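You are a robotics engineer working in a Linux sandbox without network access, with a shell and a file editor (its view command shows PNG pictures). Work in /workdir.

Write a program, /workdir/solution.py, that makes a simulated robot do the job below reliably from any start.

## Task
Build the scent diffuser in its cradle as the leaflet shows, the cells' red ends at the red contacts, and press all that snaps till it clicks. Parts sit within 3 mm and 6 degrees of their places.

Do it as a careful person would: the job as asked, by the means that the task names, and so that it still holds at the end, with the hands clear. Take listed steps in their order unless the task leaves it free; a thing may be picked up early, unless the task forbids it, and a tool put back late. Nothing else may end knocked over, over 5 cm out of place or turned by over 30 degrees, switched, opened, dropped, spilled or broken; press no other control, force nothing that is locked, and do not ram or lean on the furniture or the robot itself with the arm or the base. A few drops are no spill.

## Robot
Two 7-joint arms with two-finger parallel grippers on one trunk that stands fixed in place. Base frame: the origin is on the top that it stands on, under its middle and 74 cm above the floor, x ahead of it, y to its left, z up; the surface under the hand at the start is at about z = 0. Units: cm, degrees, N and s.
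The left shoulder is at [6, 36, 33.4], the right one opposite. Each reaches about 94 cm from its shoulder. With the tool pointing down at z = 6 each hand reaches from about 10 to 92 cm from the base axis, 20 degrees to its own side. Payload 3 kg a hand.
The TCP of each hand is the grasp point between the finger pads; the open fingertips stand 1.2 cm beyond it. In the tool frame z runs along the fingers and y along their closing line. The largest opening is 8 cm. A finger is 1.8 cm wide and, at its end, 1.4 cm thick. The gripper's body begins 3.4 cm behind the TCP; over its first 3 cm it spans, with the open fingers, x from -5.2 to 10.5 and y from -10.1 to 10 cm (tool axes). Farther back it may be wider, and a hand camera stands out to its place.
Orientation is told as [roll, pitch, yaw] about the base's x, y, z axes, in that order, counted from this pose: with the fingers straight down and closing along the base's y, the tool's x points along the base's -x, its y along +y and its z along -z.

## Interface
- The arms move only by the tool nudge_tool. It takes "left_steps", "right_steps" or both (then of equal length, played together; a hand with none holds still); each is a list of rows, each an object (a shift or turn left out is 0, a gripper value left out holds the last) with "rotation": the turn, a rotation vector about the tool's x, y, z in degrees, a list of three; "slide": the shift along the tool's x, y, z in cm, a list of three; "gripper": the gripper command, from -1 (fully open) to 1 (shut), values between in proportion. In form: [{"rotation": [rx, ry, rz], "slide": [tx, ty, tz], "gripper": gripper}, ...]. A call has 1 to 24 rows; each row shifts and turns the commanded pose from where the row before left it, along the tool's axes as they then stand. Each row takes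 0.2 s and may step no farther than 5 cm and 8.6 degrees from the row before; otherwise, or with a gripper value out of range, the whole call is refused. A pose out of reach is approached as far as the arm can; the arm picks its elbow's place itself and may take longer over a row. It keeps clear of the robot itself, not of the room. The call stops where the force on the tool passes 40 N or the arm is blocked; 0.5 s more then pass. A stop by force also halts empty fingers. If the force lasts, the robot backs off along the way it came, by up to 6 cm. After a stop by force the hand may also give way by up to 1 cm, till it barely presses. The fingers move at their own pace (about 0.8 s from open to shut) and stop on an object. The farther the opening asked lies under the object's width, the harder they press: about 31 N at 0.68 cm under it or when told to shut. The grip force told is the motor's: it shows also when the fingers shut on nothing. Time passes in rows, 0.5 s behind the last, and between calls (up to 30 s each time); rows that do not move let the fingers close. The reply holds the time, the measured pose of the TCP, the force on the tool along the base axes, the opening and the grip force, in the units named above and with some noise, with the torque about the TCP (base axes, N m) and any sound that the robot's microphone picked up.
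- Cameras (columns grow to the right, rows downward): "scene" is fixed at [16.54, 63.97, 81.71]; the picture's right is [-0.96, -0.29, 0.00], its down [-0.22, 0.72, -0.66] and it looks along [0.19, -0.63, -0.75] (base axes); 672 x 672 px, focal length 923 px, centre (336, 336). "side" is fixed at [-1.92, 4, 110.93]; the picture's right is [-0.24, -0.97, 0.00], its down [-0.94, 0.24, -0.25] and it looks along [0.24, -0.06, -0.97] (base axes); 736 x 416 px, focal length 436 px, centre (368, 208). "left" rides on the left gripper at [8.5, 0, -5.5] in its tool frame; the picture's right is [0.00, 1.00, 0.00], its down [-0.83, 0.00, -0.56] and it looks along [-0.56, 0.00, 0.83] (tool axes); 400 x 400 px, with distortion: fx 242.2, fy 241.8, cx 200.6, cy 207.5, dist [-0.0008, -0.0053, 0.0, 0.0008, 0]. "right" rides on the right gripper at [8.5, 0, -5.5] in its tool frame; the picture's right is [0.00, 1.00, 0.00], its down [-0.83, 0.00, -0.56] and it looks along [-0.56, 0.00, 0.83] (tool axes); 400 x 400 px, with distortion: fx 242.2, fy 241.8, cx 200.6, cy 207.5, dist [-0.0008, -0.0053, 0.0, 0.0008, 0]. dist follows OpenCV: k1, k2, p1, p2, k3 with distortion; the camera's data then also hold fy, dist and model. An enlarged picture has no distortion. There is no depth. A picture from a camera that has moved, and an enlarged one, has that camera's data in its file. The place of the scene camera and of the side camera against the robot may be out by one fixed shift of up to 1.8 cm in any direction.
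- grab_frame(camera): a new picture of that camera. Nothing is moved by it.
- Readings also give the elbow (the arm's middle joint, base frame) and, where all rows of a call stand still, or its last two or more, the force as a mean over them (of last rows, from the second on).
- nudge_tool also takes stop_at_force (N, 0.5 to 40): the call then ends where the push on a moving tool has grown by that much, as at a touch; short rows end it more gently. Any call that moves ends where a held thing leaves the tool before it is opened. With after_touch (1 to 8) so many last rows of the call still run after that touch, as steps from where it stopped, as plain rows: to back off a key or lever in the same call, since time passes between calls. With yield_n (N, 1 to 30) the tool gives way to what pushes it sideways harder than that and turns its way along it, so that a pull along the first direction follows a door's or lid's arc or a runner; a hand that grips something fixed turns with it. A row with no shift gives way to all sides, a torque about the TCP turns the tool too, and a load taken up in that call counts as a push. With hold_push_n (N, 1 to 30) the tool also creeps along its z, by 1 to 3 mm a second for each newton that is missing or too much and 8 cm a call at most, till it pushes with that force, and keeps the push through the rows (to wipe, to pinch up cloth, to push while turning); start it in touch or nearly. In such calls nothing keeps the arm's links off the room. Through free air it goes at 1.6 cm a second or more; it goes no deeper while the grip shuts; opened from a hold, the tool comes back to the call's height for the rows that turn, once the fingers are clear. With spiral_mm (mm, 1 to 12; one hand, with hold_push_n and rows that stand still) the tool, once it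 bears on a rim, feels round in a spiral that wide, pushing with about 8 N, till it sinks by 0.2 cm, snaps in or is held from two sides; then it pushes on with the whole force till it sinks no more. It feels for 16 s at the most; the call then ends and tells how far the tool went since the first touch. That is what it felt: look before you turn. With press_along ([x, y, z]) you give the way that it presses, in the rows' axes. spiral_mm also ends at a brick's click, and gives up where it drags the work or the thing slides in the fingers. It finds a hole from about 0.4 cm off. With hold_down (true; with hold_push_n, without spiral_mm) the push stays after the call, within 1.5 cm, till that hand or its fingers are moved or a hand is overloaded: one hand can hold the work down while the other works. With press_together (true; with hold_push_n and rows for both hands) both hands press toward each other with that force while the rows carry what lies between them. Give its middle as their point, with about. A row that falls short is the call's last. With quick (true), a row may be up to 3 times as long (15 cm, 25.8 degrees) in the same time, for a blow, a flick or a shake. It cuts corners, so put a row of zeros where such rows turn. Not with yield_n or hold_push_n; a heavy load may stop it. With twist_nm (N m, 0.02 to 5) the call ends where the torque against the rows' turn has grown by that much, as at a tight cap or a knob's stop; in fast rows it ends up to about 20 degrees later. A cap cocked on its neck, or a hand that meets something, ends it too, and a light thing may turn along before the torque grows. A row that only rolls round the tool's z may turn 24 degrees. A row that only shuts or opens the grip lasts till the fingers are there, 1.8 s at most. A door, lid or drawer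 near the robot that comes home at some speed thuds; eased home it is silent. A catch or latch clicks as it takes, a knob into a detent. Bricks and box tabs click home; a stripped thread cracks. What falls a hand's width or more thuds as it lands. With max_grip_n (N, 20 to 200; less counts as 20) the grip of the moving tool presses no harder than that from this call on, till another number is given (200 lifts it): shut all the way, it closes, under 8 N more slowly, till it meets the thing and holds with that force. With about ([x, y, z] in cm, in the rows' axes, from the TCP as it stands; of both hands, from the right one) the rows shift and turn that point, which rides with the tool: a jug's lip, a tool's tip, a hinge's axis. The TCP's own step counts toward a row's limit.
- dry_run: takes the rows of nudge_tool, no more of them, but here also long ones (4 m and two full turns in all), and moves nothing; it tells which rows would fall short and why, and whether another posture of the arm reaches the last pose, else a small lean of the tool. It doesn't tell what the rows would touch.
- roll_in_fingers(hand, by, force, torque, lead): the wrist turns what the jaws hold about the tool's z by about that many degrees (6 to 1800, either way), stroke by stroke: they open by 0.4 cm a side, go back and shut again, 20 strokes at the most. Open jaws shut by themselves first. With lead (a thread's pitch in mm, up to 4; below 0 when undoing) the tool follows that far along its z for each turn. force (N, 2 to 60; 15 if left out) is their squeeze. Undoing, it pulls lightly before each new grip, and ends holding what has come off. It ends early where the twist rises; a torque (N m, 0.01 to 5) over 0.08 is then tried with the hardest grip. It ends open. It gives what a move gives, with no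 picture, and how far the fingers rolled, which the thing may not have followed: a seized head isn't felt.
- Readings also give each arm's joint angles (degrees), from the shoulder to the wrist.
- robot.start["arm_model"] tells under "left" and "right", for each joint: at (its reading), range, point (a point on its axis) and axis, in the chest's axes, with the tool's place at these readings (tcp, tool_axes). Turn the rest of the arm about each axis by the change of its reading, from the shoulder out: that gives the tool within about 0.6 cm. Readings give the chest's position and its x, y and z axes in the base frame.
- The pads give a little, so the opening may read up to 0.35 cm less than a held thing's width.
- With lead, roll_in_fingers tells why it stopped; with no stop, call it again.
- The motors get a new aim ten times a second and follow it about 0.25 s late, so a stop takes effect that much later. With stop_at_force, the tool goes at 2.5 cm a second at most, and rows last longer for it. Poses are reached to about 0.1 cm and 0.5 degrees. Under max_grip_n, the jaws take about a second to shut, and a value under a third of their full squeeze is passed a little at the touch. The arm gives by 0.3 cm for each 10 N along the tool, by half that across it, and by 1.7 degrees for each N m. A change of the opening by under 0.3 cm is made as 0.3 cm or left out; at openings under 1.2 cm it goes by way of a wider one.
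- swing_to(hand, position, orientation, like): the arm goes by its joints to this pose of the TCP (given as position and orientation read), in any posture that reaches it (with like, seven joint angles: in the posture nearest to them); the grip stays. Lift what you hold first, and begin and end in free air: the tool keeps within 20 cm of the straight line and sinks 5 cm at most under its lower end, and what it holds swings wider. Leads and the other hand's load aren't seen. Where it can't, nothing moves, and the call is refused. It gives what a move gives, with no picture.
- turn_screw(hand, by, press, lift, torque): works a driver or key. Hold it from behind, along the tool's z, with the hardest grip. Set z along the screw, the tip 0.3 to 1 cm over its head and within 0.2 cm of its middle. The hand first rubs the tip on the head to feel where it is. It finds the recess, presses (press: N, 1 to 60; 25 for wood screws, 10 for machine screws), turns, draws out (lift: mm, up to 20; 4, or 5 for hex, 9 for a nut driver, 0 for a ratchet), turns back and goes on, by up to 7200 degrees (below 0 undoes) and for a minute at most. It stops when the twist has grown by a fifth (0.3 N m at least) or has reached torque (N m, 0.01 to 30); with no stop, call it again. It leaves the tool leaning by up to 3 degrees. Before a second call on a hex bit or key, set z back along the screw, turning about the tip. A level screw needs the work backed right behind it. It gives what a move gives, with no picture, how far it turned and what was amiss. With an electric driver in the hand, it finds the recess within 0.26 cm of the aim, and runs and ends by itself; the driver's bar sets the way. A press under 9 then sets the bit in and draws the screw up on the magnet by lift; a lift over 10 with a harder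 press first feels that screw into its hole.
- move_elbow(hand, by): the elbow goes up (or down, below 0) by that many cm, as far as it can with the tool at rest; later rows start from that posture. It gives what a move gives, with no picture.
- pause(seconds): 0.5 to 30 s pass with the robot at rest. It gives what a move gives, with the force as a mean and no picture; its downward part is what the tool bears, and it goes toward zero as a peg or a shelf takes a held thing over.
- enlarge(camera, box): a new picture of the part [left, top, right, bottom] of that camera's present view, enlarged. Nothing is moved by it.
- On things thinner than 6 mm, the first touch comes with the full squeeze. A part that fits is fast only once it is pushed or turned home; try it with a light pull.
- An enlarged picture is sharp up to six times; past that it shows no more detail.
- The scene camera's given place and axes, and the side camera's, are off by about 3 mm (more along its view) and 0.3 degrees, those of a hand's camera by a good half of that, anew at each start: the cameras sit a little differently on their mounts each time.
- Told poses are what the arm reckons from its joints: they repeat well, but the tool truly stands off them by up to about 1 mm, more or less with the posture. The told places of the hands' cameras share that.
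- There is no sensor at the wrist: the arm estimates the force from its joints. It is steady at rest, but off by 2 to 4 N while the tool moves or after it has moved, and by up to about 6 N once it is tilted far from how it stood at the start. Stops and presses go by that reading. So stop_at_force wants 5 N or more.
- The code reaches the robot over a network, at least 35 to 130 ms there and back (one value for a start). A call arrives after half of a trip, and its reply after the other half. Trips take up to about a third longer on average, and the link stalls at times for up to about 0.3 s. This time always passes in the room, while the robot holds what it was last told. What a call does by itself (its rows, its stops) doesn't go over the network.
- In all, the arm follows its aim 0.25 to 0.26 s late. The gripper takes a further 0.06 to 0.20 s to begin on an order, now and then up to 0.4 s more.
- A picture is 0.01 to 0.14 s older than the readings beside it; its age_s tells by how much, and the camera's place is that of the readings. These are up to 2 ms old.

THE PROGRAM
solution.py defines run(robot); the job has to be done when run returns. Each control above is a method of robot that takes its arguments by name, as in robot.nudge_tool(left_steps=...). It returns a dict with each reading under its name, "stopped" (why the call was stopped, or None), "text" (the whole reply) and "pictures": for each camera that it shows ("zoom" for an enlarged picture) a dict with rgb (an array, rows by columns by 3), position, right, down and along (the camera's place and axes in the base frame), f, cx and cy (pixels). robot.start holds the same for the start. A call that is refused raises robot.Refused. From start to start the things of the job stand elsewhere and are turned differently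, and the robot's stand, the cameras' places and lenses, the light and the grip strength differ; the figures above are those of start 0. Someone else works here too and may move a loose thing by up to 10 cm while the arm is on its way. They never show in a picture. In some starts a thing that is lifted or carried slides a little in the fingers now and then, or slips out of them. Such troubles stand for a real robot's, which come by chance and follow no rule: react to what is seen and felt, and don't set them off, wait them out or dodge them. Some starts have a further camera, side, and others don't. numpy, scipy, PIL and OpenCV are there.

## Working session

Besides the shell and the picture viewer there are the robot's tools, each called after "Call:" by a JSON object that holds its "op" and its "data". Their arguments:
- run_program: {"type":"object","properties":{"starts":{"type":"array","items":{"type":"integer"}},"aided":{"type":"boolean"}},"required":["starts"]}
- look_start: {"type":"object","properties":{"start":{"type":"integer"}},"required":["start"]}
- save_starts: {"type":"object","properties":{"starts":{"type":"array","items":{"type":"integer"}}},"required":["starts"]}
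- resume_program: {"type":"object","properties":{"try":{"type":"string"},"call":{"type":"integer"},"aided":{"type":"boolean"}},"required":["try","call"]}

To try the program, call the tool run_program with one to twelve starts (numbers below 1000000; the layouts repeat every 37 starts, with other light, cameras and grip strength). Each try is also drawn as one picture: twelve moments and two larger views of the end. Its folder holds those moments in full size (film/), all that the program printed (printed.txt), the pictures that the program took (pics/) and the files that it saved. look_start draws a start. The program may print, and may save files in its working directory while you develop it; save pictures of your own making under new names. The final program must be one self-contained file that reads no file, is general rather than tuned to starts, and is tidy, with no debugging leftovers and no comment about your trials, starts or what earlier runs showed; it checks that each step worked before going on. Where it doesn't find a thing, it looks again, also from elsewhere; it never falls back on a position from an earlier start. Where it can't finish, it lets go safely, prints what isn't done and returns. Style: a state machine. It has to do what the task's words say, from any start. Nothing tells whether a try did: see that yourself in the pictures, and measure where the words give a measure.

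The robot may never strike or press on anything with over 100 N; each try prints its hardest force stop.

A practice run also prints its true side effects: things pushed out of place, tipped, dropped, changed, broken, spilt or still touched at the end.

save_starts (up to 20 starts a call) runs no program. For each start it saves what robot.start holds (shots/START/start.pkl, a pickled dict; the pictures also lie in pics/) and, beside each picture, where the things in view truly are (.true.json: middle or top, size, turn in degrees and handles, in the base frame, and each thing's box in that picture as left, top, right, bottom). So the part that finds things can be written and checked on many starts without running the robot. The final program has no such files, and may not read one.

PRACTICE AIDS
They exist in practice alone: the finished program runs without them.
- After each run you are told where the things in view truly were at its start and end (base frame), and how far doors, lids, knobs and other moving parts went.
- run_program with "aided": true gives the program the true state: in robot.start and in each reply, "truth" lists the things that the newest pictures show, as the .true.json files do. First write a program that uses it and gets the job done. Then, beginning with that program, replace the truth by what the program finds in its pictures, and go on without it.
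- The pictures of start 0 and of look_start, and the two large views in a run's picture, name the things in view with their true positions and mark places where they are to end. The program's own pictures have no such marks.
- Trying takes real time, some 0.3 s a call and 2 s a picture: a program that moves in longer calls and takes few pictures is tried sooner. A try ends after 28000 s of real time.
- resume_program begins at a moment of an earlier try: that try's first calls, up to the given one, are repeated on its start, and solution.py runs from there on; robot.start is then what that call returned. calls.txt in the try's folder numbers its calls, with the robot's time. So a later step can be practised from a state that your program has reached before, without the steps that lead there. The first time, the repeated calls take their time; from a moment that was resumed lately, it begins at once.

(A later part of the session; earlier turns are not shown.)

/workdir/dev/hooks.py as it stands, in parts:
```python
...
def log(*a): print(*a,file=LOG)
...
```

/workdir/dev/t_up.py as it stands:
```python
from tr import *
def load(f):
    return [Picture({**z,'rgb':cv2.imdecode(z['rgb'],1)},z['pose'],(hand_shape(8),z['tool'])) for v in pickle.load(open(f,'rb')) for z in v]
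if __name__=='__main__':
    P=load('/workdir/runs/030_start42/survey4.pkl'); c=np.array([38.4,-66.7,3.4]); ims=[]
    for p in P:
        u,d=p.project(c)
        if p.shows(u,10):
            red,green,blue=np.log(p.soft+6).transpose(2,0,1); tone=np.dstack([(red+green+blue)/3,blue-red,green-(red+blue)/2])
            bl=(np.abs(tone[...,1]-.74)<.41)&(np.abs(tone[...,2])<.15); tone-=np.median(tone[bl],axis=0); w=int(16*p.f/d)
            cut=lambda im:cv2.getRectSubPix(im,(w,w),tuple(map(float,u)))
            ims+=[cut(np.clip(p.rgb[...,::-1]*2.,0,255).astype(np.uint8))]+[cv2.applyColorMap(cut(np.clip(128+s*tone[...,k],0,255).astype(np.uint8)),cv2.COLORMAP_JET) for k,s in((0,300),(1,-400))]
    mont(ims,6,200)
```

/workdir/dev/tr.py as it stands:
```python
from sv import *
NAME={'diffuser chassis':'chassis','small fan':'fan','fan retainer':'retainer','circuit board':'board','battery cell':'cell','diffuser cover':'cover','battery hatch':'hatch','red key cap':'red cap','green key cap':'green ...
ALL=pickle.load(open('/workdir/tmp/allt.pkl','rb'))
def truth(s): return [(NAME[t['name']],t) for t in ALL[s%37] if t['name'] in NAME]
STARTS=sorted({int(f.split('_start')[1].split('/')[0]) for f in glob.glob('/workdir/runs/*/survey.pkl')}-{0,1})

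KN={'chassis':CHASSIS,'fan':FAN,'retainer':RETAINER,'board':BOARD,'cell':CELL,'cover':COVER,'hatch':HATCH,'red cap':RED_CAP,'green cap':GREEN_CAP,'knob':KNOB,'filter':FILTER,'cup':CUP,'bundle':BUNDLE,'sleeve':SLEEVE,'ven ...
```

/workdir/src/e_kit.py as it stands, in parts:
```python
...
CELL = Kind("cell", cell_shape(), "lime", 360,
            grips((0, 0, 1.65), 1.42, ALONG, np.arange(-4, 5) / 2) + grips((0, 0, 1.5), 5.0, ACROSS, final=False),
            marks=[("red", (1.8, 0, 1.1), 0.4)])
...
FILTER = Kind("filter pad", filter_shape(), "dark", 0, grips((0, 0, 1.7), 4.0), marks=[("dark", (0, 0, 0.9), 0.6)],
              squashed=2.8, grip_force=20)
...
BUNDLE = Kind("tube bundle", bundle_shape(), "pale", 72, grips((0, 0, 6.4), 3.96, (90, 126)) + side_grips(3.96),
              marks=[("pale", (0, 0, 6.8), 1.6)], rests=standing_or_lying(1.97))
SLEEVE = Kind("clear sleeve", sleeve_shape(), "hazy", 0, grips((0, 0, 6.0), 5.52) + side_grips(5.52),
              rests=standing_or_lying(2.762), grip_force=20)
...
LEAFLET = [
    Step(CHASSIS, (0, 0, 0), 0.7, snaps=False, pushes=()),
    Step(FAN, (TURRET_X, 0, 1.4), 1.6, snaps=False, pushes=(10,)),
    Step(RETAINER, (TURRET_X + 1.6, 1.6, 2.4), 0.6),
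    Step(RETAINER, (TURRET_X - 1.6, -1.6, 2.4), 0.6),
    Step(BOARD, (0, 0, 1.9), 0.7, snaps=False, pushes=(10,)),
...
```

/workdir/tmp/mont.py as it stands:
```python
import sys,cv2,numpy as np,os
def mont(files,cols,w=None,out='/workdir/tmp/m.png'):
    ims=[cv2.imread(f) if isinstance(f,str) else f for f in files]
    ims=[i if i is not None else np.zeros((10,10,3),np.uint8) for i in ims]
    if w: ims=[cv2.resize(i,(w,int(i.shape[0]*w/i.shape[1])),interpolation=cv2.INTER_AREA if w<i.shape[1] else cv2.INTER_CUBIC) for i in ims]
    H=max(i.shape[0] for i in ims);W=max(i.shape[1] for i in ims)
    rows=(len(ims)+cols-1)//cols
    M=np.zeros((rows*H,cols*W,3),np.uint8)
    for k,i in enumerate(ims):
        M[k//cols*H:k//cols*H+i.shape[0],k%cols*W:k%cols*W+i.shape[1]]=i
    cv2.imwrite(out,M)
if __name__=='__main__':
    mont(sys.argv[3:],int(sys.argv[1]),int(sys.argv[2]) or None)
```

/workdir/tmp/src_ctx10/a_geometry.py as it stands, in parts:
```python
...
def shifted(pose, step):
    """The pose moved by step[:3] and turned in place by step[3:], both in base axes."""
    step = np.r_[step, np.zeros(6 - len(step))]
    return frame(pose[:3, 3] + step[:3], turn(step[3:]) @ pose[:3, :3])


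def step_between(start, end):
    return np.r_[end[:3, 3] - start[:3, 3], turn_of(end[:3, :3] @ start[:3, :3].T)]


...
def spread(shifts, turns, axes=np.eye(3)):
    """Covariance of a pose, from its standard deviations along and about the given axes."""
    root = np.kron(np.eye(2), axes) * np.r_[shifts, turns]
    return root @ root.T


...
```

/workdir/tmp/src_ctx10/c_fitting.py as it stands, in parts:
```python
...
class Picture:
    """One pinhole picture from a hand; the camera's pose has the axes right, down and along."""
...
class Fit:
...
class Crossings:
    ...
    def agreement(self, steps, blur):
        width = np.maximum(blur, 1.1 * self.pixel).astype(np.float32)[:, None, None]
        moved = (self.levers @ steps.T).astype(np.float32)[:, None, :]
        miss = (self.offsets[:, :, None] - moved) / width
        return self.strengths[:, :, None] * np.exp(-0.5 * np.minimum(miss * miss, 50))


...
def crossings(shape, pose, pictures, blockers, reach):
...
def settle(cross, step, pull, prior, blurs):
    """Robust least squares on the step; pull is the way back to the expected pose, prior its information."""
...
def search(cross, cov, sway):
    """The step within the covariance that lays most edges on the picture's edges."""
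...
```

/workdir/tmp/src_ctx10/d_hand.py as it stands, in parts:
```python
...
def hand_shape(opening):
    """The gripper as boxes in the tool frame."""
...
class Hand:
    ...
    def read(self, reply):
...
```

```bash
cd /workdir && grep -n "step 12" -A22 runs/043_start107/log.txt | cut -c1-210; echo; grep -n "step 10" -A60 runs/043_start110/log.txt | cut -c1-230 | grep -v "^[0-9]*-  found" | head -70
```

```text
346:== step 12 filter pad call 901 t 853 real 1296
347-  plan pad left cost 0.5 at [ 11.96 -14.13   1.9 ] yaw -90 lean 16 final True call 901
348-     # 905  row 2 (left hand): the arm was blocked (arm near the robot's body)  F[-0.3  0.2  0.7] w8.0
349-  !! approach: the hand was stopped on its way call 905 t 859 (array([ 11.99, -13.27,   8.81]), 8.0, [74.0, 17.5, 7.2, 147.0, -6.7, -0.1, -2.7])
350-  found 5/5 in 11s cap(50,-16)0.47 sleeve(51,-5)0.33 bundle(44,-39)0.32 pad(12,-14)0.29 cup(58,-38)0.26
351-  plan pad left cost 0.5 at [ 11.92 -14.08   1.9 ] yaw -90 lean 16 final True call 956
352-    243_pad_approach_at s0.66 n221 p4 d[-0.11 -0.15 -0.02 -0.21 -0.1  -0.  ]
353-     ~ moved #976 grasp filter pad [ 11.8 -14.2   0.5] y-142.0 t0 -> [ 11.9 -15.2   2. ] y-90.0 t90
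354-  !! grasp: the fingers didn't get the part call 980 t 942 (array([ 11.89, -14.23,   5.8 ]), 7.95, [58.2, 26.4, 14.8, 138.2, -59.9, 1.5, 40.0])
355-  found 5/5 in 13s cap(50,-16)0.47 sleeve(51,-5)0.33 bundle(44,-39)0.32 cup(58,-38)0.26 pad(11,-15)0.13
356-  plan pad left cost 0.5 at [ 11.25 -15.     1.9 ] yaw -105 lean 16 final True call 1031
357-    244_pad_approach_at s0.04 n220 p4 d[-0.04 -0.14  0.02 -0.   -0.   -0.  ] #0 of [0.04 0.06]
358-  !! approach: the filter pad is not where it was call 1040 t 1007 (array([ 11.55, -14.11,   5.08]), 7.95, [57.1, 27.3, 17.8, 141.4, -34.5, -1.1, 1.9])
359-  found 5/5 in 12s cap(50,-16)0.46 bundle(44,-39)0.33 sleeve(51,-5)0.33 cup(58,-38)0.26 pad(3,-2)0.06
360-  found 5/5 in 13s cap(50,-16)0.46 sleeve(51,-5)0.39 bundle(44,-39)0.34 cup(58,-38)0.27 pad(11,-15)0.04
361-  plan pad left cost 0.7 at [ 11.19 -15.05   1.89] yaw -255 lean 15 final True call 1145
362-    245_pad_approach_at s0.08 n255 p1 d[-0.62  0.02  0.01  0.   -0.01  0.  ] #0 of [0.08 0.08]
363-  !! approach: the filter pad is not where it was call 1152 t 1132 (array([ 11.28, -15.08,   5.12]), 7.95, [45.7, 30.9, 29.5, 133.7, -75.5, 13.6, -112.0])
364-  found 5/5 in 12s cap(50,-16)0.48 sleeve(51,-5)0.33 bundle(44,-39)0.33 cup(58,-38)0.26 pad(3,-3)0.05
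365-  found 5/5 in 14s cap(50,-16)0.45 sleeve(51,-5)0.39 bundle(44,-39)0.34 cup(58,-38)0.28 pad(5,0)0.03
366-  !! plan: no way to take the part call 1258 t 1224 None
367-  found 5/5 in 10s cap(50,-16)0.48 bundle(44,-39)0.32 sleeve(51,-5)0.32 cup(58,-38)0.26 pad(5,-0)0.06
368-  found 5/5 in 15s cap(50,-16)0.45 sleeve(51,-5)0.38 bundle(44,-39)0.34 cup(58,-38)0.27 pad(5,0)0.07

289:== step 10 green key cap call 748 t 718 real 1085
290-  plan cap left cost 2.8 at [ 24.13 -38.41   1.59] yaw 15 lean 15 final True call 748
291-     dry 15 row 13 (row 13: the arm would meet the other arm; short by 6.1 cm and 0.0 degrees; another posture of the arm reaches th
292-     dry 15 row 13 (row 13: the arm would meet the other arm; short by 8.6 cm and 0.0 degrees; another posture of the arm reaches th
293-     dry 14 row 12 (row 12: the arm would meet the other arm; short by 9.7 cm and 0.0 degrees; another posture of the arm reaches th
294-     dry 15 row 13 (row 13: the arm would meet the other arm; short by 8.8 cm and 0.0 degrees; another posture of the arm reaches th
295-     dry 14 row 12 (row 12: the arm would meet the other arm; short by 7.1 cm and 0.0 degrees; another posture of the arm reaches th
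296-     dry 14 row 12, 13, 14 (row 12: the arm would meet the other arm; short by 5.1 cm and 0.0 degrees; another posture of the arm re
297-  !! approach: no way to the place call 758 t 724 (array([22.13, 70.32, 44.16]), 8.02, [-37.3, -35.8, -21.3, 134.1, -12.6, 79.8, 12.1])
298-  plan cap left cost 6.3 at [ 24.13 -38.41   1.59] yaw 22 lean 15 final True call 758
299-     dry 15 row 13 (row 13: the arm would meet the other arm; short by 7.1 cm and 0.0 degrees
300-     dry 15 row 13 (row 13: the arm would meet the other arm; short by 9.6 cm and 0.0 degrees
301-     dry 14 row 12 (row 12: the arm would meet the other arm; short by 10.2 cm and 0.0 degrees
302-     dry 14 row 12 (row 12: the arm would meet the other arm; short by 5.0 cm and 0.0 degrees
303-     dry 14 row 12, 13, 14 (row 12: the arm would meet the other arm; short by 7.1 cm and 0.0 degrees
304-     dry 14 row 12, 13, 14 (row 12: the arm would meet the other arm; short by 9.0 cm and 0.0 degrees
305-  !! approach: no way to the place call 765 t 735 (array([22.12, 70.31, 44.16]), 8.02, [-47.3, -34.1, -13.7, 134.3, -7.9, 78.8, 7.6])
306-  plan cap left cost 6.8 at [ 24.37 -39.38   1.6 ] yaw -166 lean 16 final True call 765
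307-     dry 15 row 13 (row 13: the arm would meet the other arm; short by 6.8 cm and 0.0 degrees; another posture of the arm reaches th
308-     dry 15 row 13, 14, 15 (row 13: the arm would meet the other arm; short by 7.8 cm and 0.0 degrees; another posture of the arm re
309-     dry 15 row 13, 14, 15 (row 13: the arm would meet the other arm; short by 9.5 cm and 0.0 degrees; another posture of the arm re
310-     dry 15 row 13, 14, 15 (row 13: the arm would meet the other arm; short by 11.1 cm and 0.0 degrees; another posture of the arm r
311-     dry 14 row 12, 13 (row 12: the arm would meet the other arm; short by 7.4 cm and 0.0 degrees; another posture of the arm reache
312-     dry 14 row 12, 13, 14 (row 12: the arm would meet the other arm; short by 9.3 cm and 0.0 degrees; another posture of the arm re
313-  !! approach: no way to the place call 772 t 745 (array([22.12, 70.31, 44.18]), 8.02, [-47.3, -34.1, -13.7, 134.3, -7.9, 78.8, 7.6])
314-  plan cap left cost 9.4 at [ 24.13 -38.41   1.59] yaw 30 lean 15 final True call 772
315-     dry 14 row 12, 13 (row 12: the arm would meet the other arm; short by 8.2 cm and 0.0 degrees; another posture of the arm reache
316-     dry 14 row 12, 13, 14 (row 12: the arm would meet the other arm; short by 6.2 cm and 0.0 degrees; another posture of the arm re
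317-     dry 14 row 12, 13, 14 (row 12: the arm would meet the other arm; short by 8.6 cm and 0.0 degrees; another posture of the arm re
318-     dry 14 row 12, 13, 14 (row 12: the arm would meet the other arm; short by 5.3 cm and 0.0 degrees; another posture of the arm re
319-     dry 14 row 12, 13, 14 (row 12: the arm would meet the other arm; short by 15.7 cm and 0.0 degrees; another posture of the arm r
320-     dry 14 row 12, 13, 14 (row 12: the arm would meet the other arm; short by 0.6 cm and 0.0 degrees; another posture of the arm re
321-  !! approach: no way to the place call 779 t 755 (array([22.12, 70.31, 44.18]), 8.02, [-47.3, -34.1, -13.7, 134.3, -7.9, 78.8, 7.6])
322-  plan cap left cost 10.0 at [ 24.65 -40.34   1.6 ] yaw -165 lean 16 final True call 779
323-     dry 15 row 13 (row 13: the arm would meet the other arm; short by 8.3 cm and 0.0 degrees; another posture of the arm reaches th
324-     dry 15 row 13, 14, 15 (row 13: the arm would meet the other arm; short by 9.3 cm and 0.0 degrees; another posture of the arm re
325-     dry 15 row 13, 14, 15 (row 13: the arm would meet the other arm; short by 11.1 cm and 0.0 degrees; another posture of the arm r
326-     dry 15 row 13, 14, 15 (row 13: the arm would meet the other arm; short by 9.2 cm and 0.0 degrees; another posture of the arm re
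327-     dry 14 row 12, 13, 14 (row 12: the arm would meet the other arm; short by 12.4 cm and 0.0 degrees; another posture of the arm r
328-     dry 15 row 13, 14, 15 (row 13: the arm would meet the other arm; short by 11.7 cm and 0.0 degrees; another posture of the arm r
329-  !! approach: no way to the place call 786 t 768 (array([22.12, 70.31, 44.18]), 8.02, [-47.3, -34.1, -13.8, 134.3, -7.9, 78.8, 7.6])
330-  plan cap left cost 12.4 at [ 24.5  -39.34   1.59] yaw 22 lean 15 final True call 786
331-     dry 14 row 12 (row 12: the arm would meet the other arm; short by 5.5 cm and 0.0 degrees
332-     dry 14 row 12, 13, 14 (row 12: the arm would meet the other arm; short by 8.7 cm and 0.0 degrees
333-     dry 14 row 12, 13, 14 (row 12: the arm would meet the other arm; short by 7.4 cm and 0.0 degrees
334-     dry 14 row 12, 13, 14 (row 12: the arm would meet the other arm; short by 8.9 cm and 0.0 degrees
335-     dry 14 row 12, 13 (row 12: the arm would meet the other arm; short by 13.5 cm and 0.0 degrees
336-     dry 15 row 13, 14, 15 (row 13: the arm would meet the other arm; short by 20.9 cm and 0.0 degrees
337-  !! approach: no way to the place call 793 t 779 (array([22.12, 70.31, 44.18]), 8.02, [-47.3, -34.1, -13.7, 134.3, -7.9, 78.8, 7.6])
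338-  plan cap right cost 8.9 at [ 22.29 -39.19   1.68] yaw -67 lean 46 final False call 793
339-    207_cap_approach_at s0.27 n126 p1 d[ 0.22 -0.4  -0.08  0.02  0.01  0.  ] #0 of [0.27 0.28]
340-  !! approach: the green key cap is not where it was call 801 t 800 (array([ 23.85, -42.66,   5.28]), 7.98, [-41.7, 9.4, 5.2, 164.6, 27.5, 51.1, 4.7])
342-  plan cap left cost 12.3 at [ 25.35 -40.23   1.51] yaw -150 lean 8 final True call 851
343-     dry 14 row 12, 13 (row 12: the arm would meet the other arm; short by 8.3 cm and 0.0 degrees; another posture of the arm reache
344-     dry 14 row 12, 13 (row 12: the arm would meet the other arm; short by 10.3 cm and 0.0 degrees; another posture of the arm reach
345-     dry 15 row 13, 14 (row 13: the arm would meet the other arm; short by 11.3 cm and 0.0 degrees; another posture of the arm reach
346-     dry 14 row 12, 13 (row 12: the arm would meet the other arm; short by 6.8 cm and 0.0 degrees; another posture of the arm reache
347-     dry 15 row 13, 14, 15 (row 13: the arm would meet the other arm; short by 9.4 cm and 0.0 degrees; another posture of the arm re
348-     dry 14 row 12, 13, 14 (row 12: the arm would meet the other arm; short by 9.5 cm and 0.0 degrees; another posture of the arm re
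349-  !! approach: no way to the place call 858 t 858 (array([22.08, 70.46, 43.99]), 8.02, [-46.2, -33.9, -14.8, 134.2, -8.3, 78.9, 8.0])
```

```bash
cd /workdir && grep -n "plan cap\|!!" runs/043_start110/log.txt | sed -n 14,60p | cut -c1-130 | grep "plan\|not where"; python tmp/mont.py 3 420 runs/043_start110/f207*.jpg runs/043_start107/f243*.jpg runs/043_start107/f244*.jpg; ls runs/043_start110/film runs/043_start107/film; grep -n "grey\|blue" runs/043_start107/printed.txt | head -3
```

```text
338:  plan cap right cost 8.9 at [ 22.29 -39.19   1.68] yaw -67 lean 46 final False call 793
340:  !! approach: the green key cap is not where it was call 801 t 800 (array([ 23.85, -42.66,   5.28]), 7.98, [-41.7, 9.4, 5.2, 
342:  plan cap left cost 12.3 at [ 25.35 -40.23   1.51] yaw -150 lean 8 final True call 851
350:  plan cap left cost 15.9 at [ 24.85 -39.37   1.59] yaw 30 lean 15 final True call 858
358:  plan cap left cost 16.5 at [ 25.16 -40.33   1.51] yaw -156 lean 8 final True call 865
366:  plan cap left cost 19.1 at [ 23.35 -36.77   1.59] yaw 30 lean 15 final True call 872
374:  plan cap left cost 19.4 at [ 25.35 -40.23   1.59] yaw 30 lean 15 final True call 879
382:  plan cap left cost 19.6 at [ 25.06 -40.37   1.6 ] yaw -159 lean 16 final True call 886
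390:  plan cap left cost 22.4 at [ 23.85 -37.63   1.59] yaw 30 lean 15 final True call 893
398:  plan cap left cost 23.7 at [ 25.35 -40.23   1.51] yaw 30 lean 8 final True call 900
406:  plan cap left cost 29.0 at [ 25.13 -40.34   1.59] yaw 23 lean 15 final True call 907
414:  plan cap left cost 34.1 at [ 23.97 -37.57   1.59] yaw 22 lean 15 final True call 914
422:  plan cap left cost 34.3 at [ 25.16 -40.33   1.51] yaw 24 lean 8 final True call 921
430:  plan cap left cost 42.5 at [ 24.9  -40.42   1.59] yaw 16 lean 15 final True call 928
438:  plan cap left cost 46.0 at [ 24.07 -37.54   1.59] yaw 16 lean 15 final True call 935
446:  plan cap left cost 49.2 at [ 24.62 -39.46   1.59] yaw 16 lean 15 final True call 942
454:  plan cap left cost 19.8 at [ 24.35 -38.5    1.9 ] yaw -172 lean 16 final True call 949
462:  plan cap left cost 25.9 at [ 24.49 -39.49   1.9 ] yaw -172 lean 16 final True call 956
470:  plan cap left cost 29.5 at [ 24.14 -36.51   1.89] yaw 6 lean 15 final True call 963
478:  plan cap left cost 32.9 at [ 23.35 -36.77   1.95] yaw 30 lean 22 final True call 970
486:  plan cap left cost 35.7 at [ 25.52 -40.12   1.95] yaw 36 lean 22 final True call 977
494:  plan cap left cost 36.8 at [ 24.23 -37.51   1.89] yaw 7 lean 15 final True call 984
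502:  plan cap left cost 33.9 at [ 25.1  -40.35   1.95] yaw -158 lean 22 final False call 991
510:  plan cap left cost 40.1 at [ 24.35 -38.5    1.89] yaw 8 lean 15 final True call 998
runs/043_start107/film:
00_0s.png
01_79s.png
02_117s.png
03_198s.png
04_343s.png
05_472s.png
06_717s.png
07_929s.png
08_1148s.png
09_1435s.png
10_1677s.png
11_2057s.png

runs/043_start110/film:
00_0s.png
01_65s.png
02_101s.png
03_145s.png
04_206s.png
05_284s.png
06_391s.png
07_543s.png
08_745s.png
09_872s.png
10_1023s.png
11_1213s.png
```

View /workdir/tmp/m.png

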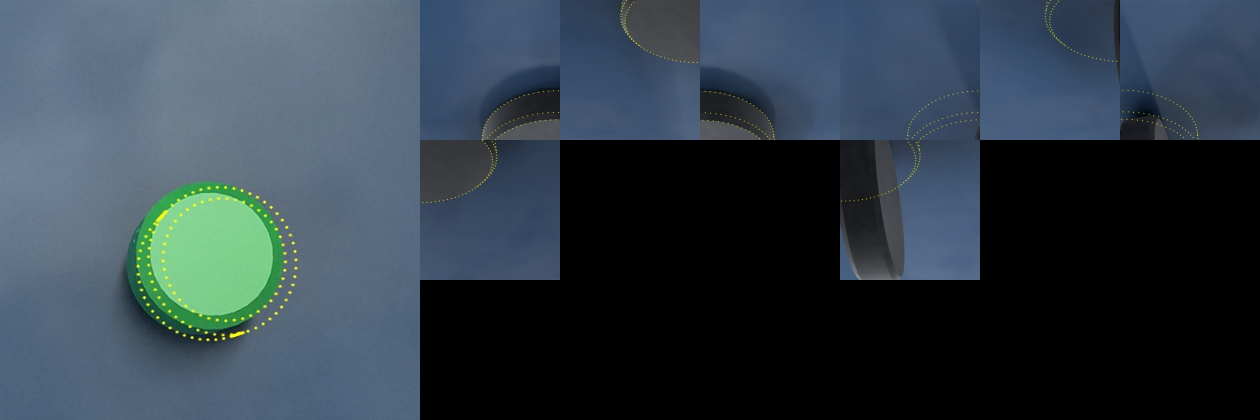

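View /workdir/runs/043_start110/film.png

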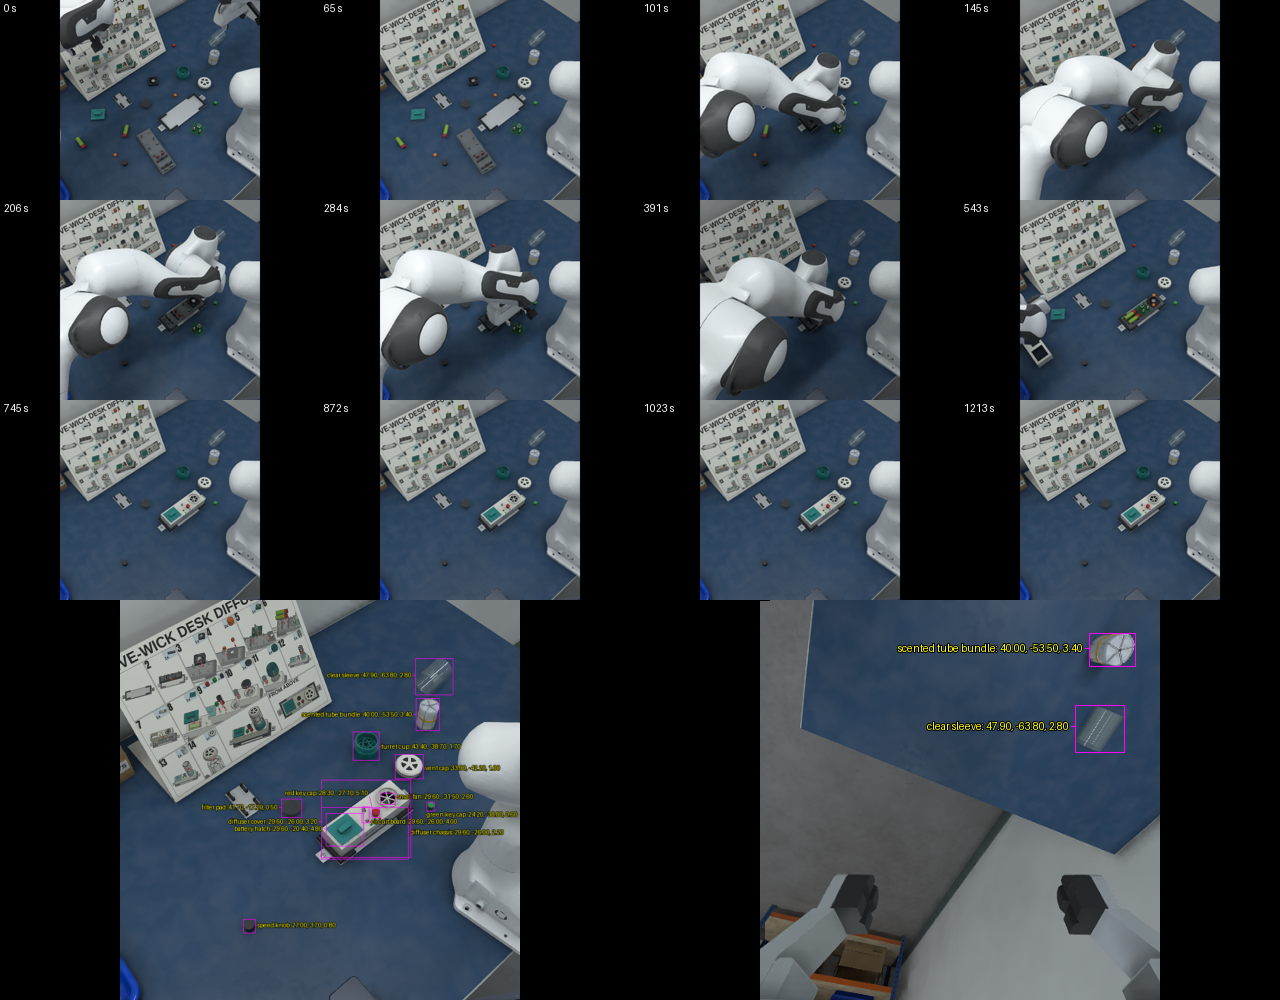

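```bash
cd /workdir && cat > tmp/q.py <<'E'
import re,glob
for f in sorted(glob.glob('runs/0[234]*/log.txt')):
    L=open(f).read().split('\n'); step=None
    for i,l in enumerate(L):
        m=re.match(r'== step (\d+) (.*) call',l)
        if m: step=m[2]
        if 'left the tool' in l or ('!!' in l and 'gone from' in l):
            near=[x for x in L[max(0,i-3):i+4] if '~ slid' in x]
            t=re.search(r'held ([\d.]+)s\) (\w+).*\] (\[[^\]]*\] y\S+ t\d+) w\S+ tcp(.*)',near[-1]) if near else None
            print(f[5:-8],step,'|',t and ' '.join(' '.join(t.groups()).split()))
E
python tmp/q.py; grep -n "1472" -B6 -A4 runs/043_start106/log.txt | cut -c1-200
```

```text
025_start52 filter pad | None
026_start43 fan retainer | 7.0 carry [ 31.1 -23.1 3.6] y154.0 t0 [ 34.07 -20.03 7. ]
026_start43 cover | 13.3 set_down [38.8 12.3 1.7] y-159.0 t0 [33.9 11.27 9.81]
026_start43 red key cap | None
026_start43 red key cap | None
026_start43 clear sleeve | 65.8 carry [ 29. -21.4 10.3] y-133.0 t10 [ 29.63 -21.44 20.32]
026_start43 clear sleeve | 65.8 carry [ 29. -21.4 10.3] y-133.0 t10 [ 29.63 -21.44 20.32]
026_start46 cell | None
026_start46 cell | None
026_start49 filter pad | None
026_start49 filter pad | 6.2 recover [16.8 5.9 0.5] y-39.0 t0 [18.28 6. 9.24]
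030_start39 filter pad | 3.2 set_down [ 29.8 -11.5 0.5] y27.0 t0 [ 29.71 -11.31 7.73]
030_start39 filter pad | None
030_start42 filter pad | None
030_start42 clear sleeve | None
030_start44 filter pad | None
030_start49 cover | 4.2 carry [ 18.9 -17.9 1.7] y142.0 t0 [ 18.95 -17.41 12.39]
030_start49 filter pad | None
030_start49 clear sleeve | 9.9 set_down [ 45.4 -16.7 2.8] y-103.0 t90 [ 47.54 -17.19 5.28]
030_start56 filter pad | None
030_start57 filter pad | None
031_start63 filter pad | None
031_start63 filter pad | None
031_start63 filter pad | None
031_start63 filter pad | None
031_start63 filter pad | None
031_start63 filter pad | None
031_start63 filter pad | None
031_start67 cover | 3.0 set_down [33. 24.4 1.7] y-160.0 t0 [32.97 24.41 4.85]
031_start67 turret cup | 9.1 carry [33.9 -6.6 1.7] y122.0 t0 [34.04 -6.63 9.08]
031_start67 clear sleeve | None
031_start68 chassis | 4.8 carry [28.1 40.8 1.6] y-75.0 t0 [27.85 41.29 11.8 ]
031_start68 speed knob | 3.9 carry [42. 22.9 0.8] y-72.0 t0 [40.04 19.4 7.43]
031_start68 filter pad | None
031_start68 filter pad | None
031_start68 filter pad | None
031_start68 filter pad | None
031_start68 filter pad | None
031_start68 filter pad | None
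031_start68 filter pad | None
031_start68 filter pad | None
031_start68 filter pad | None
031_start68 filter pad | None
031_start68 filter pad | None
031_start68 filter pad | None
032_start39 filter pad | None
032_start39 filter pad | None
032_start39 filter pad | None
032_start39 filter pad | None
032_start39 filter pad | None
032_start39 filter pad | None
032_start39 filter pad | None
032_start39 filter pad | None
032_start39 filter pad | None
032_start39 filter pad | None
032_start39 filter pad | None
032_start63 filter pad | None
032_start63 filter pad | None
032_start63 filter pad | None
032_start63 filter pad | None
032_start63 filter pad | None
032_start63 filter pad | None
032_start63 filter pad | None
032_start63 filter pad | None
032_start63 filter pad | None
032_start63 filter pad | None
032_start63 filter pad | None
032_start68 filter pad | None
032_start68 filter pad | None
032_start68 filter pad | None
032_start68 filter pad | None
032_start68 filter pad | None
032_start68 filter pad | None
032_start68 filter pad | None
032_start68 filter pad | None
032_start68 filter pad | None
032_start68 filter pad | None
032_start68 filter pad | None
032_start68 filter pad | None
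032_start68 filter pad | None
033_start116 fan | 2.9 carry [39. 4.3 0.5] y174.0 t0 [39.07 4.22 7.33]
038_start77 tube bundle | 22.9 set_down [ 32.2 -74.7 2. ] y-149.0 t90 [ 36.2 -81.56 15.29]
038_start77 clear sleeve | 6.0 set_down [ 21.5 -81.2 3.4] y-146.0 t0 [ 24.94 -79.57 12.62]
039_start85 chassis | 3.8 carry [25.2 27.6 1.6] y-162.0 t0 [25.69 27.84 11.92]
039_start89 filter pad | 5.9 carry [ 52.9 -30.8 0.5] y-99.0 t180 [ 48.43 -26.49 11.49]
039_start92 cell | 9.6 set_down [35.1 26.1 0.7] y20.0 t2 [33.1 25.39 4.39]
043_start106 clear sleeve | 6.5 set_down [ 47.1 -36.4 2.8] y-45.0 t90 [ 51.81 -31.95 12.65]
043_start106 clear sleeve | None
043_start83 chassis | 4.1 carry [48.9 30. 1.6] y21.0 t0 [48.51 29.38 5.77]
043_start97 tube bundle | 4.8 carry [ 30.2 -15.5 2. ] y65.0 t90 [ 33.63 -12.99 13.13]
043_start97 tube bundle | 3.5 carry [ 46.2 -22.2 2. ] y52.0 t90 [ 41.95 -19.41 10.07]
043_start97 clear sleeve | 9.5 set_down [ 50. -40.7 3.4] y-142.0 t180 [ 53.28 -38.7 12.46]
043_start97 clear sleeve | 7.6 set_down [ 54.2 -43.9 2.8] y-12.0 t90 [ 56.01 -36.98 12.62]
514-     # 1456 push 4   F[ 0.9 -1.   4.1] w5.48
515-     # 1462  row 23 (right hand): touch  F[ 0.3 -0.6  1.9] w5.48
516-     # 1463 push 4   F[ 1.  -0.2  3.9] w5.48
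517-     # 1466  row 20 (right hand): touch  F[ 2.1 -0.2  0.7] w5.48
518-     # 1467 push 4   F[ 1.1 -0.2  5.3] w5.48
519-    TRIAL [0.099] [44.79 23.31  2.8 ] y44 t0
520:     # 1472  row 8 (right hand): the held thing left the tool  F[ 1.6 -1.5 -0.9] w0.0
521:  !! set_down: the hand was stopped on its way call 1472 t 1463 (array([49.78, -9.83,  9.65]), 0.0, [22.4, 18.0, 7.9, 135.7, -6.5, 26.1, -31.7])
522-  found 2/2 in 3s cap(51,-15)0.51 sleeve(53,-31)0.20
523-  plan cap right cost 0.0 at [ 51.37 -15.     2.  ] yaw 58 lean 0 final True call 1521
524-    358_cap_approach_at s0.80 n435 p4 d[-0.05 -0.02 -0.04  0.06  0.04  0.47]
525-    359_cap_carry_genexpr s0.79 n390 p4 d[ 0.02 -0.02 -0.02 -0.07  0.14 -0.04]
```

```bash
cd /workdir && cat src/f_finding.py
```

```text
# ----------------------------------------------------------------------------
# Finding things by colour and outline
# ----------------------------------------------------------------------------

ANY = (-9, 9)
COLOURS = {  # ranges of log brightness, blueness and greenness, counted from the table's
    "table": ((-9, 0.6), (-0.27, 0.45), (-0.13, 0.13)),
    "neutral": (ANY, (-0.9, -0.27), (-0.15, 0.15)),
    "dark": ((-9, 0.3), (-0.9, -0.27), (-0.15, 0.15)),
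    "grey": ((-0.3, 0.8), (-0.9, -0.3), (-0.15, 0.15)),
    "hazy": ((-0.2, 0.6), (-0.45, -0.11), (-0.15, 0.15)),
    "pale": ((0.25, 9), (-1.0, -0.3), (-0.15, 0.15)),
    "white": ((0.55, 9), (-1.0, -0.3), (-0.15, 0.15)),
    "not white": ((-9, 0.4), ANY, ANY),
    "orange": (ANY, (-9, -1.0), (-0.22, 0.22)),
    "red": (ANY, (-9, -0.85), (-9, -0.22)),
    "lime": (ANY, (-9, -0.75), (0.28, 9)),
    "green": (ANY, (-0.75, -0.05), (0.2, 9)),
    "teal": (ANY, (-0.05, 0.7), (0.17, 9)),
}
BITS = {name: 1 << k for k, name in enumerate(["seen", *COLOURS])}


def colour_bits(picture):
    """For each pixel the colours that it may be; none where the hand is in the way."""
    red, green, blue = np.log(picture.soft + 6).transpose(2, 0, 1)
    tone = np.dstack([(red + green + blue) / 3, blue - red, green - (red + blue) / 2])
    bluish = (np.abs(tone[..., 1] - 0.74) < 0.41) & (np.abs(tone[..., 2]) < 0.15)
    tone -= np.median(tone[bluish], axis=0) if bluish.mean() > 0.02 else (np.median(tone[..., 0]) - 0.8, 0.55, 0.02)
    bits = np.full(bluish.shape, BITS["seen"], np.uint16)
    for name, ranges in COLOURS.items():
        low, high = np.transpose(ranges)
        bits[cv2.inRange(tone, low.astype(float), high.astype(float)) > 0] |= BITS[name]
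    coarse = np.dstack(np.meshgrid(*(np.linspace(0, size - 1, 80) for size in picture.size)))
    hand = hidden_by([picture.hand], picture.on_plane(coarse, 0).reshape(-1, 3), picture.eye, 0.15)
    bits[cv2.resize(hand.reshape(80, 80).astype(np.float32), tuple(picture.size)) > 0] = 0
    return bits


class Grid:
    """Square cells over the table; the pose is that of the first cell."""

    def __init__(self, pose, extent, cell):
        self.pose, self.cell = pose, cell
        self.size = tuple(int(length / cell) + 1 for length in extent)

    def lay(self, image, picture, z):
        """The picture's image as it falls on the cells at this height."""
        lens = np.array([[picture.f, 0, picture.centre[0]], [0, picture.f, picture.centre[1]], [0, 0, 1]])
        cells = np.c_[self.pose[:3, :2] * self.cell, self.pose[:3, 3] + z * UP - picture.eye]
        return cv2.warpPerspective(image, lens @ picture.pose[:3, :3].T @ cells, self.size,
                                   flags=cv2.INTER_NEAREST | cv2.WARP_INVERSE_MAP)

    def places(self, rows, columns, z=0.0):
        return carry(self.pose, np.stack(np.broadcast_arrays(columns * self.cell, rows * self.cell, z), -1))

    def all_places(self):
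        return self.places(*np.indices(self.size[::-1]))

    def values_at(self, values, places):
        """What the cells hold under these places; 0 outside the grid."""
        cells = carry(inverse(self.pose), places)[..., 1::-1] / self.cell
        return ndimage.map_coordinates(values, np.moveaxis(cells, -1, 0), float, order=1)


def disc(radius):
    return cv2.getStructuringElement(cv2.MORPH_ELLIPSE, (2 * int(round(radius)) + 1,) * 2)


def outline(points):
    return cv2.convexHull(np.round(np.asarray(points)[:, :2] * 16).astype(np.int32))


class Finder:
    """Looks for things in a set of pictures; less so where the room is known to hold something else."""

    def __init__(self, pictures, grid, room=None):
        self.pictures, self.grid, self.shares = pictures, grid, {}
        self.weights = 0.4 + 0.6 * room.grid.values_at(room.bare, grid.all_places()) if room else 1
        self.bits = [colour_bits(picture) for picture in pictures]

    def share(self, colour, z):
        """For each cell the share of its views that show the colour, and whether it is seen at all."""
        key = colour, round(z * 4) / 4
        if key not in self.shares:
            hits, seen = np.zeros((2, *self.grid.size[::-1]), np.float32)
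            for picture, bits in zip(self.pictures, self.bits):
                laid = self.grid.lay(bits, picture, key[1])
                hits += (laid & BITS[colour]) > 0
                seen += laid > 0
            self.shares[key] = hits / np.maximum(seen, 1), np.minimum(seen, 1)
        return self.shares[key]

    @staticmethod
    def mean_under(mask, layer):
        values, seen = (cv2.filter2D(image, -1, mask / np.float32(mask.sum()), borderType=cv2.BORDER_CONSTANT)
                        for image in layer)
        return np.clip(values / np.maximum(seen, 0.6), 0, 1)

    def likeness(self, kind, pose):
        """For each cell how well the colours there suit the kind, lying as in the pose."""
        cell, points = self.grid.cell, carry(pose, kind.shape.skin)
        half = int(np.abs(points[:, :2]).max() / cell) + 6
        foot = cv2.fillConvexPoly(np.zeros((2 * half + 1,) * 2, np.uint8), outline(points / cell + half), 1, shift=4)
        inside, ring = cv2.erode(foot, disc(1)), cv2.dilate(foot, disc(4)) - cv2.dilate(foot, disc(1))
        own, (table, seen) = self.share(kind.colour, points[:, 2].mean()), self.share("table", 0)
        score = self.mean_under(inside, own) * (1 - 0.7 * self.mean_under(ring, own))
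        score *= 0.2 + 0.8 * self.mean_under(ring, (np.minimum(2.5 * table, 1), seen)) ** 2
        for colour, group in itertools.groupby(kind.marks, lambda mark: mark[0]):
            patches = np.zeros_like(foot)
            for _, middle, radius in group:
                x, y, z = carry(pose, middle)
                cv2.circle(patches, (round(x / cell) + half, round(y / cell) + half), round(radius / cell), 1, -1)
            score *= 0.25 + 0.75 * self.mean_under(patches, self.share(colour, z))
        return score

    def guesses(self, kind, count):
        """The likeliest poses of the kind, with their scores."""
        found = []
        for rest in kind.rests:
            period = 180 if lies(rest) else kind.period
            size = np.abs(carry(rest, kind.shape.skin)[:, :2]).max()
            yaws = np.arange(0, period, np.clip(35 / size, 4, 15)) if period > 72 else [0]
            best, turns = np.zeros((2, *self.grid.size[::-1]), np.float32)
            for yaw in yaws:
                score = self.likeness(kind, flat(yaw=yaw) @ rest)
                turns[score > best] = yaw
                best = np.maximum(best, score)
            best *= self.weights * (0.7 if kind is BUNDLE and lies(rest) else 1)
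            for _ in range(count):
                row, column = np.unravel_index(best.argmax(), best.shape)
                place = self.grid.places(row, column)
                found.append((float(best[row, column]), flat(*place, turns[row, column]) @ rest))
                cv2.circle(best, (int(column), int(row)), int(max(0.7 * size, 1.2) / self.grid.cell), 0, -1)
        return sorted(found, key=lambda guess: -guess[0])

    def nearest_pictures(self, points):
        showing = [picture for picture in self.pictures if picture.shows(picture.project(points)[0]).mean() > 0.15]
        return sorted(showing, key=lambda picture: np.linalg.norm(picture.eye - points.mean(0)))[:5]

    def examine(self, kind, score, pose, propped=False):
        pictures = self.nearest_pictures(carry(pose, kind.shape.skin))
        fit = fit_propped(kind, raised(pose, 0.4), 0.3, pictures) if propped else fit_resting(kind, pose, 0.3, pictures)
        return Thing(kind, fit.pose if propped else levelled(kind, fit.pose), score * fit.support)

    def find(self, kinds, known=(), earlier=(), missed=()):
        """One thing for each entry of the list, as far as they show; no two in one place.

        The places of earlier things are looked at too; a place counts less where a close look has missed the thing.
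        """
        candidates = []
        for kind in dict.fromkeys(kinds):
            guesses = self.guesses(kind, kinds.count(kind) + 3)
            least = max(0.04, 0.3 * guesses[kinds.count(kind) - 1][0])
            guesses += [(0.4, thing.pose) for thing in earlier if thing.kind is kind]
            candidates += [self.examine(kind, score, pose) for score, pose in guesses if score > least]
        candidates = [thing for thing in candidates if thing.rating > 0.03]
        for thing, miss in itertools.product(candidates, missed):
            if thing.kind is miss.kind and lies(thing.pose) == lies(miss.pose) and overlap(thing, miss) > 0.3:
                thing.rating *= 0.4
        wanted, found = list(kinds), []
        for thing in sorted(candidates, key=lambda thing: -thing.rating):
            rivals = [other for other in [*known, *found] if {thing.kind, other.kind} != {CELL, RACK}]
            if thing.kind in wanted and all(overlap(thing, other) < 0.3 for other in rivals):
                wanted.remove(thing.kind)
                found.append(thing)
        return [self.examine(thing.kind, 1, thing.pose, True) if props_under(thing, [*known, *found]) else thing
                for thing in found]


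def levelled(kind, pose):
    """The nearest pose in which the thing lies flat on the table."""
    rest = max((*kind.rests, END_OVER_END), key=lambda rest: rest[2, :3] @ pose[2, :3])
    return flat(*(pose @ inverse(rest))[:2, 3], 0, heading((pose @ inverse(rest))[:3, 0])) @ rest


def fit_resting(kind, pose, doubt, pictures, blockers=()):
    pose = levelled(kind, pose)
    shape, spin, variants = kind.shape, 15 * doubt, [np.eye(4)]
    if kind is BUNDLE and lies(pose):
        shape = toppled_bundle_shape()
        variants = [end @ flat(z=along) for end in (np.eye(4), END_OVER_END) for along in (0, -0.8, 0.8, -1.6, 1.6)]
    elif kind.period == 72:
        spin, variants = 7, [flat(yaw=by) for by in (0, 18, 36, -18)]
    elif kind.period == 0 and not lies(pose):
        spin = 0.01
    cov = spread((doubt, doubt, 0.06), (0.15, 0.15, spin))
    return best_fit(fit_shape(shape, pose @ variant, cov, pictures, blockers) for variant in variants)


def fit_propped(kind, pose, doubt, pictures, blockers=()):
    """Fits a thing that is round about its x and lies on something."""
    return fit_shape(kind.shape, pose, spread([doubt] * 3, (0.01, 20 * doubt, 15 * doubt), pose[:3, :3]), pictures, blockers)


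def overlap(a, b):
    """The share of the smaller footprint that lies in the other."""
    hulls = [cv2.convexHull(thing.points()[:, :2].astype(np.float32)) for thing in (a, b)]
    return cv2.intersectConvexConvex(*hulls)[0] / min(map(cv2.contourArea, hulls))


def props_under(thing, others):
    return [other for other in others if thing.kind is CELL and other.kind is RACK and overlap(thing, other) > 0.01]
```

```bash
cd /workdir && cat > dev/t_two.py <<'E'
from t_up import *
from multiprocessing import Pool
import re,time
def un(z): return Picture({**z,'rgb':cv2.imdecode(z['rgb'],1)},z['pose'],(hand_shape(z['opening']),z['tool']))
K={k.name:k for k in globals().values() if isinstance(k,Kind)}
def fit2(shape,pose,cov,pictures,blockers=()):
    probe = crossings(shape, pose, pictures, blockers, 0.0)
    if probe is None: return Fit(pose, cov)
    sway = float(np.sqrt(np.einsum("ij,jk,ik->i", probe.levers, cov, probe.levers).mean()))
    found=pose
    for share in (1,0.4):
        cross=crossings(shape, found, pictures, blockers, 3.2 * sway*share)
        if cross is None: return Fit(pose,cov)
        found = shifted(found, search(cross, cov*share**2, sway*share))
    prior = np.linalg.inv(cov)
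    for width in (2.5, 1.5):
        cross = crossings(shape, found, pictures, blockers, 0.08)
        if cross is None: return Fit(pose, cov)
        blurs = np.median(cross.pixel) * np.linspace(width, 1.1, 6)
        step, information = settle(cross, np.zeros(6), step_between(found, pose), prior, blurs)
        found = shifted(found, step)
    support = cross.agreement(step[None], 1.5 * np.median(cross.pixel)).max(1).mean()
    return Fit(found, np.linalg.inv(information), float(support), len(cross.pixel))
def one(f):
    pose,cov,fp,sup,pics,bl,built=pickle.load(open(f,'rb')); pics=[un(z) for z in pics]
    if not pics or len(built)>17: return
    kind=LEAFLET[len(built)-1].kind; tag=f.split('/')[-1].split('_')[1]
    if kind.name.split()[-1]!=tag or kind in(FILTER,SLEEVE,BUNDLE) or kind is CELL and abs(pose[2,3])>.2 and 'at' in f[-7:]: return
    out=[]
    for k in range(3):
        d=np.random.default_rng(k).normal(size=6)*[.3,.3,0,0,0,3*bool(kind.period)]; p=shifted(fp,d); c=spread((.25,.25,.06),(.15,.15,3.75 if kind.period else .01))
        r=[]
        for fn in(fit_shape,fit2): t=time.process_time(); F=fn(kind.shape,p,c,pics,[pics[0].hand]); r+=[np.linalg.norm(F.pose[:2,3]-fp[:2,3]),F.support-sup,time.process_time()-t]
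        out.append(r)
    return tag,out
if __name__=='__main__':
    fs=sorted(glob.glob('/workdir/runs/043*/f*_approach_at.pkl')); print(len(fs)); R={}
    with Pool(2) as P:
        for r in P.imap(one,fs):
            if r: R.setdefault(r[0],[]).extend(r[1])
    for k,v in R.items():
        v=np.array(v); print(k,len(v),'bad old',((v[:,0]>.06)&(v[:,1]<-.05)).sum(),'bad new',((v[:,3]>.06)&(v[:,4]<-.05)).sum(),'mean dsup',v[:,[1,4]].mean(0).round(3),'time',v[:,[2,5]].mean(0).round(2))
E
cd dev && time OMP_NUM_THREADS=1 python t_two.py
```

```text
275
chassis 54 bad old 0 bad new 0 mean dsup [0.001 0.001] time [0.16 0.2 ]
fan 45 bad old 0 bad new 0 mean dsup [0.003 0.003] time [0.05 0.06]
retainer 72 bad old 0 bad new 0 mean dsup [0. 0.] time [0.02 0.02]
board 51 bad old 0 bad new 0 mean dsup [0.002 0.002] time [0.06 0.07]
cell 87 bad old 6 bad new 0 mean dsup [-0.006  0.002] time [0.03 0.04]
cover 45 bad old 0 bad new 0 mean dsup [-0.    -0.001] time [0.05 0.07]
hatch 36 bad old 0 bad new 0 mean dsup [0.001 0.001] time [0.06 0.08]
cap 102 bad old 0 bad new 0 mean dsup [0.022 0.022] time [0.03 0.04]
knob 33 bad old 0 bad new 0 mean dsup [0.002 0.001] time [0.02 0.03]
cup 39 bad old 0 bad new 0 mean dsup [0.001 0.001] time [0.06 0.08]
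real	0m35.755s
user	1m6.299s
sys	0m2.668s
```

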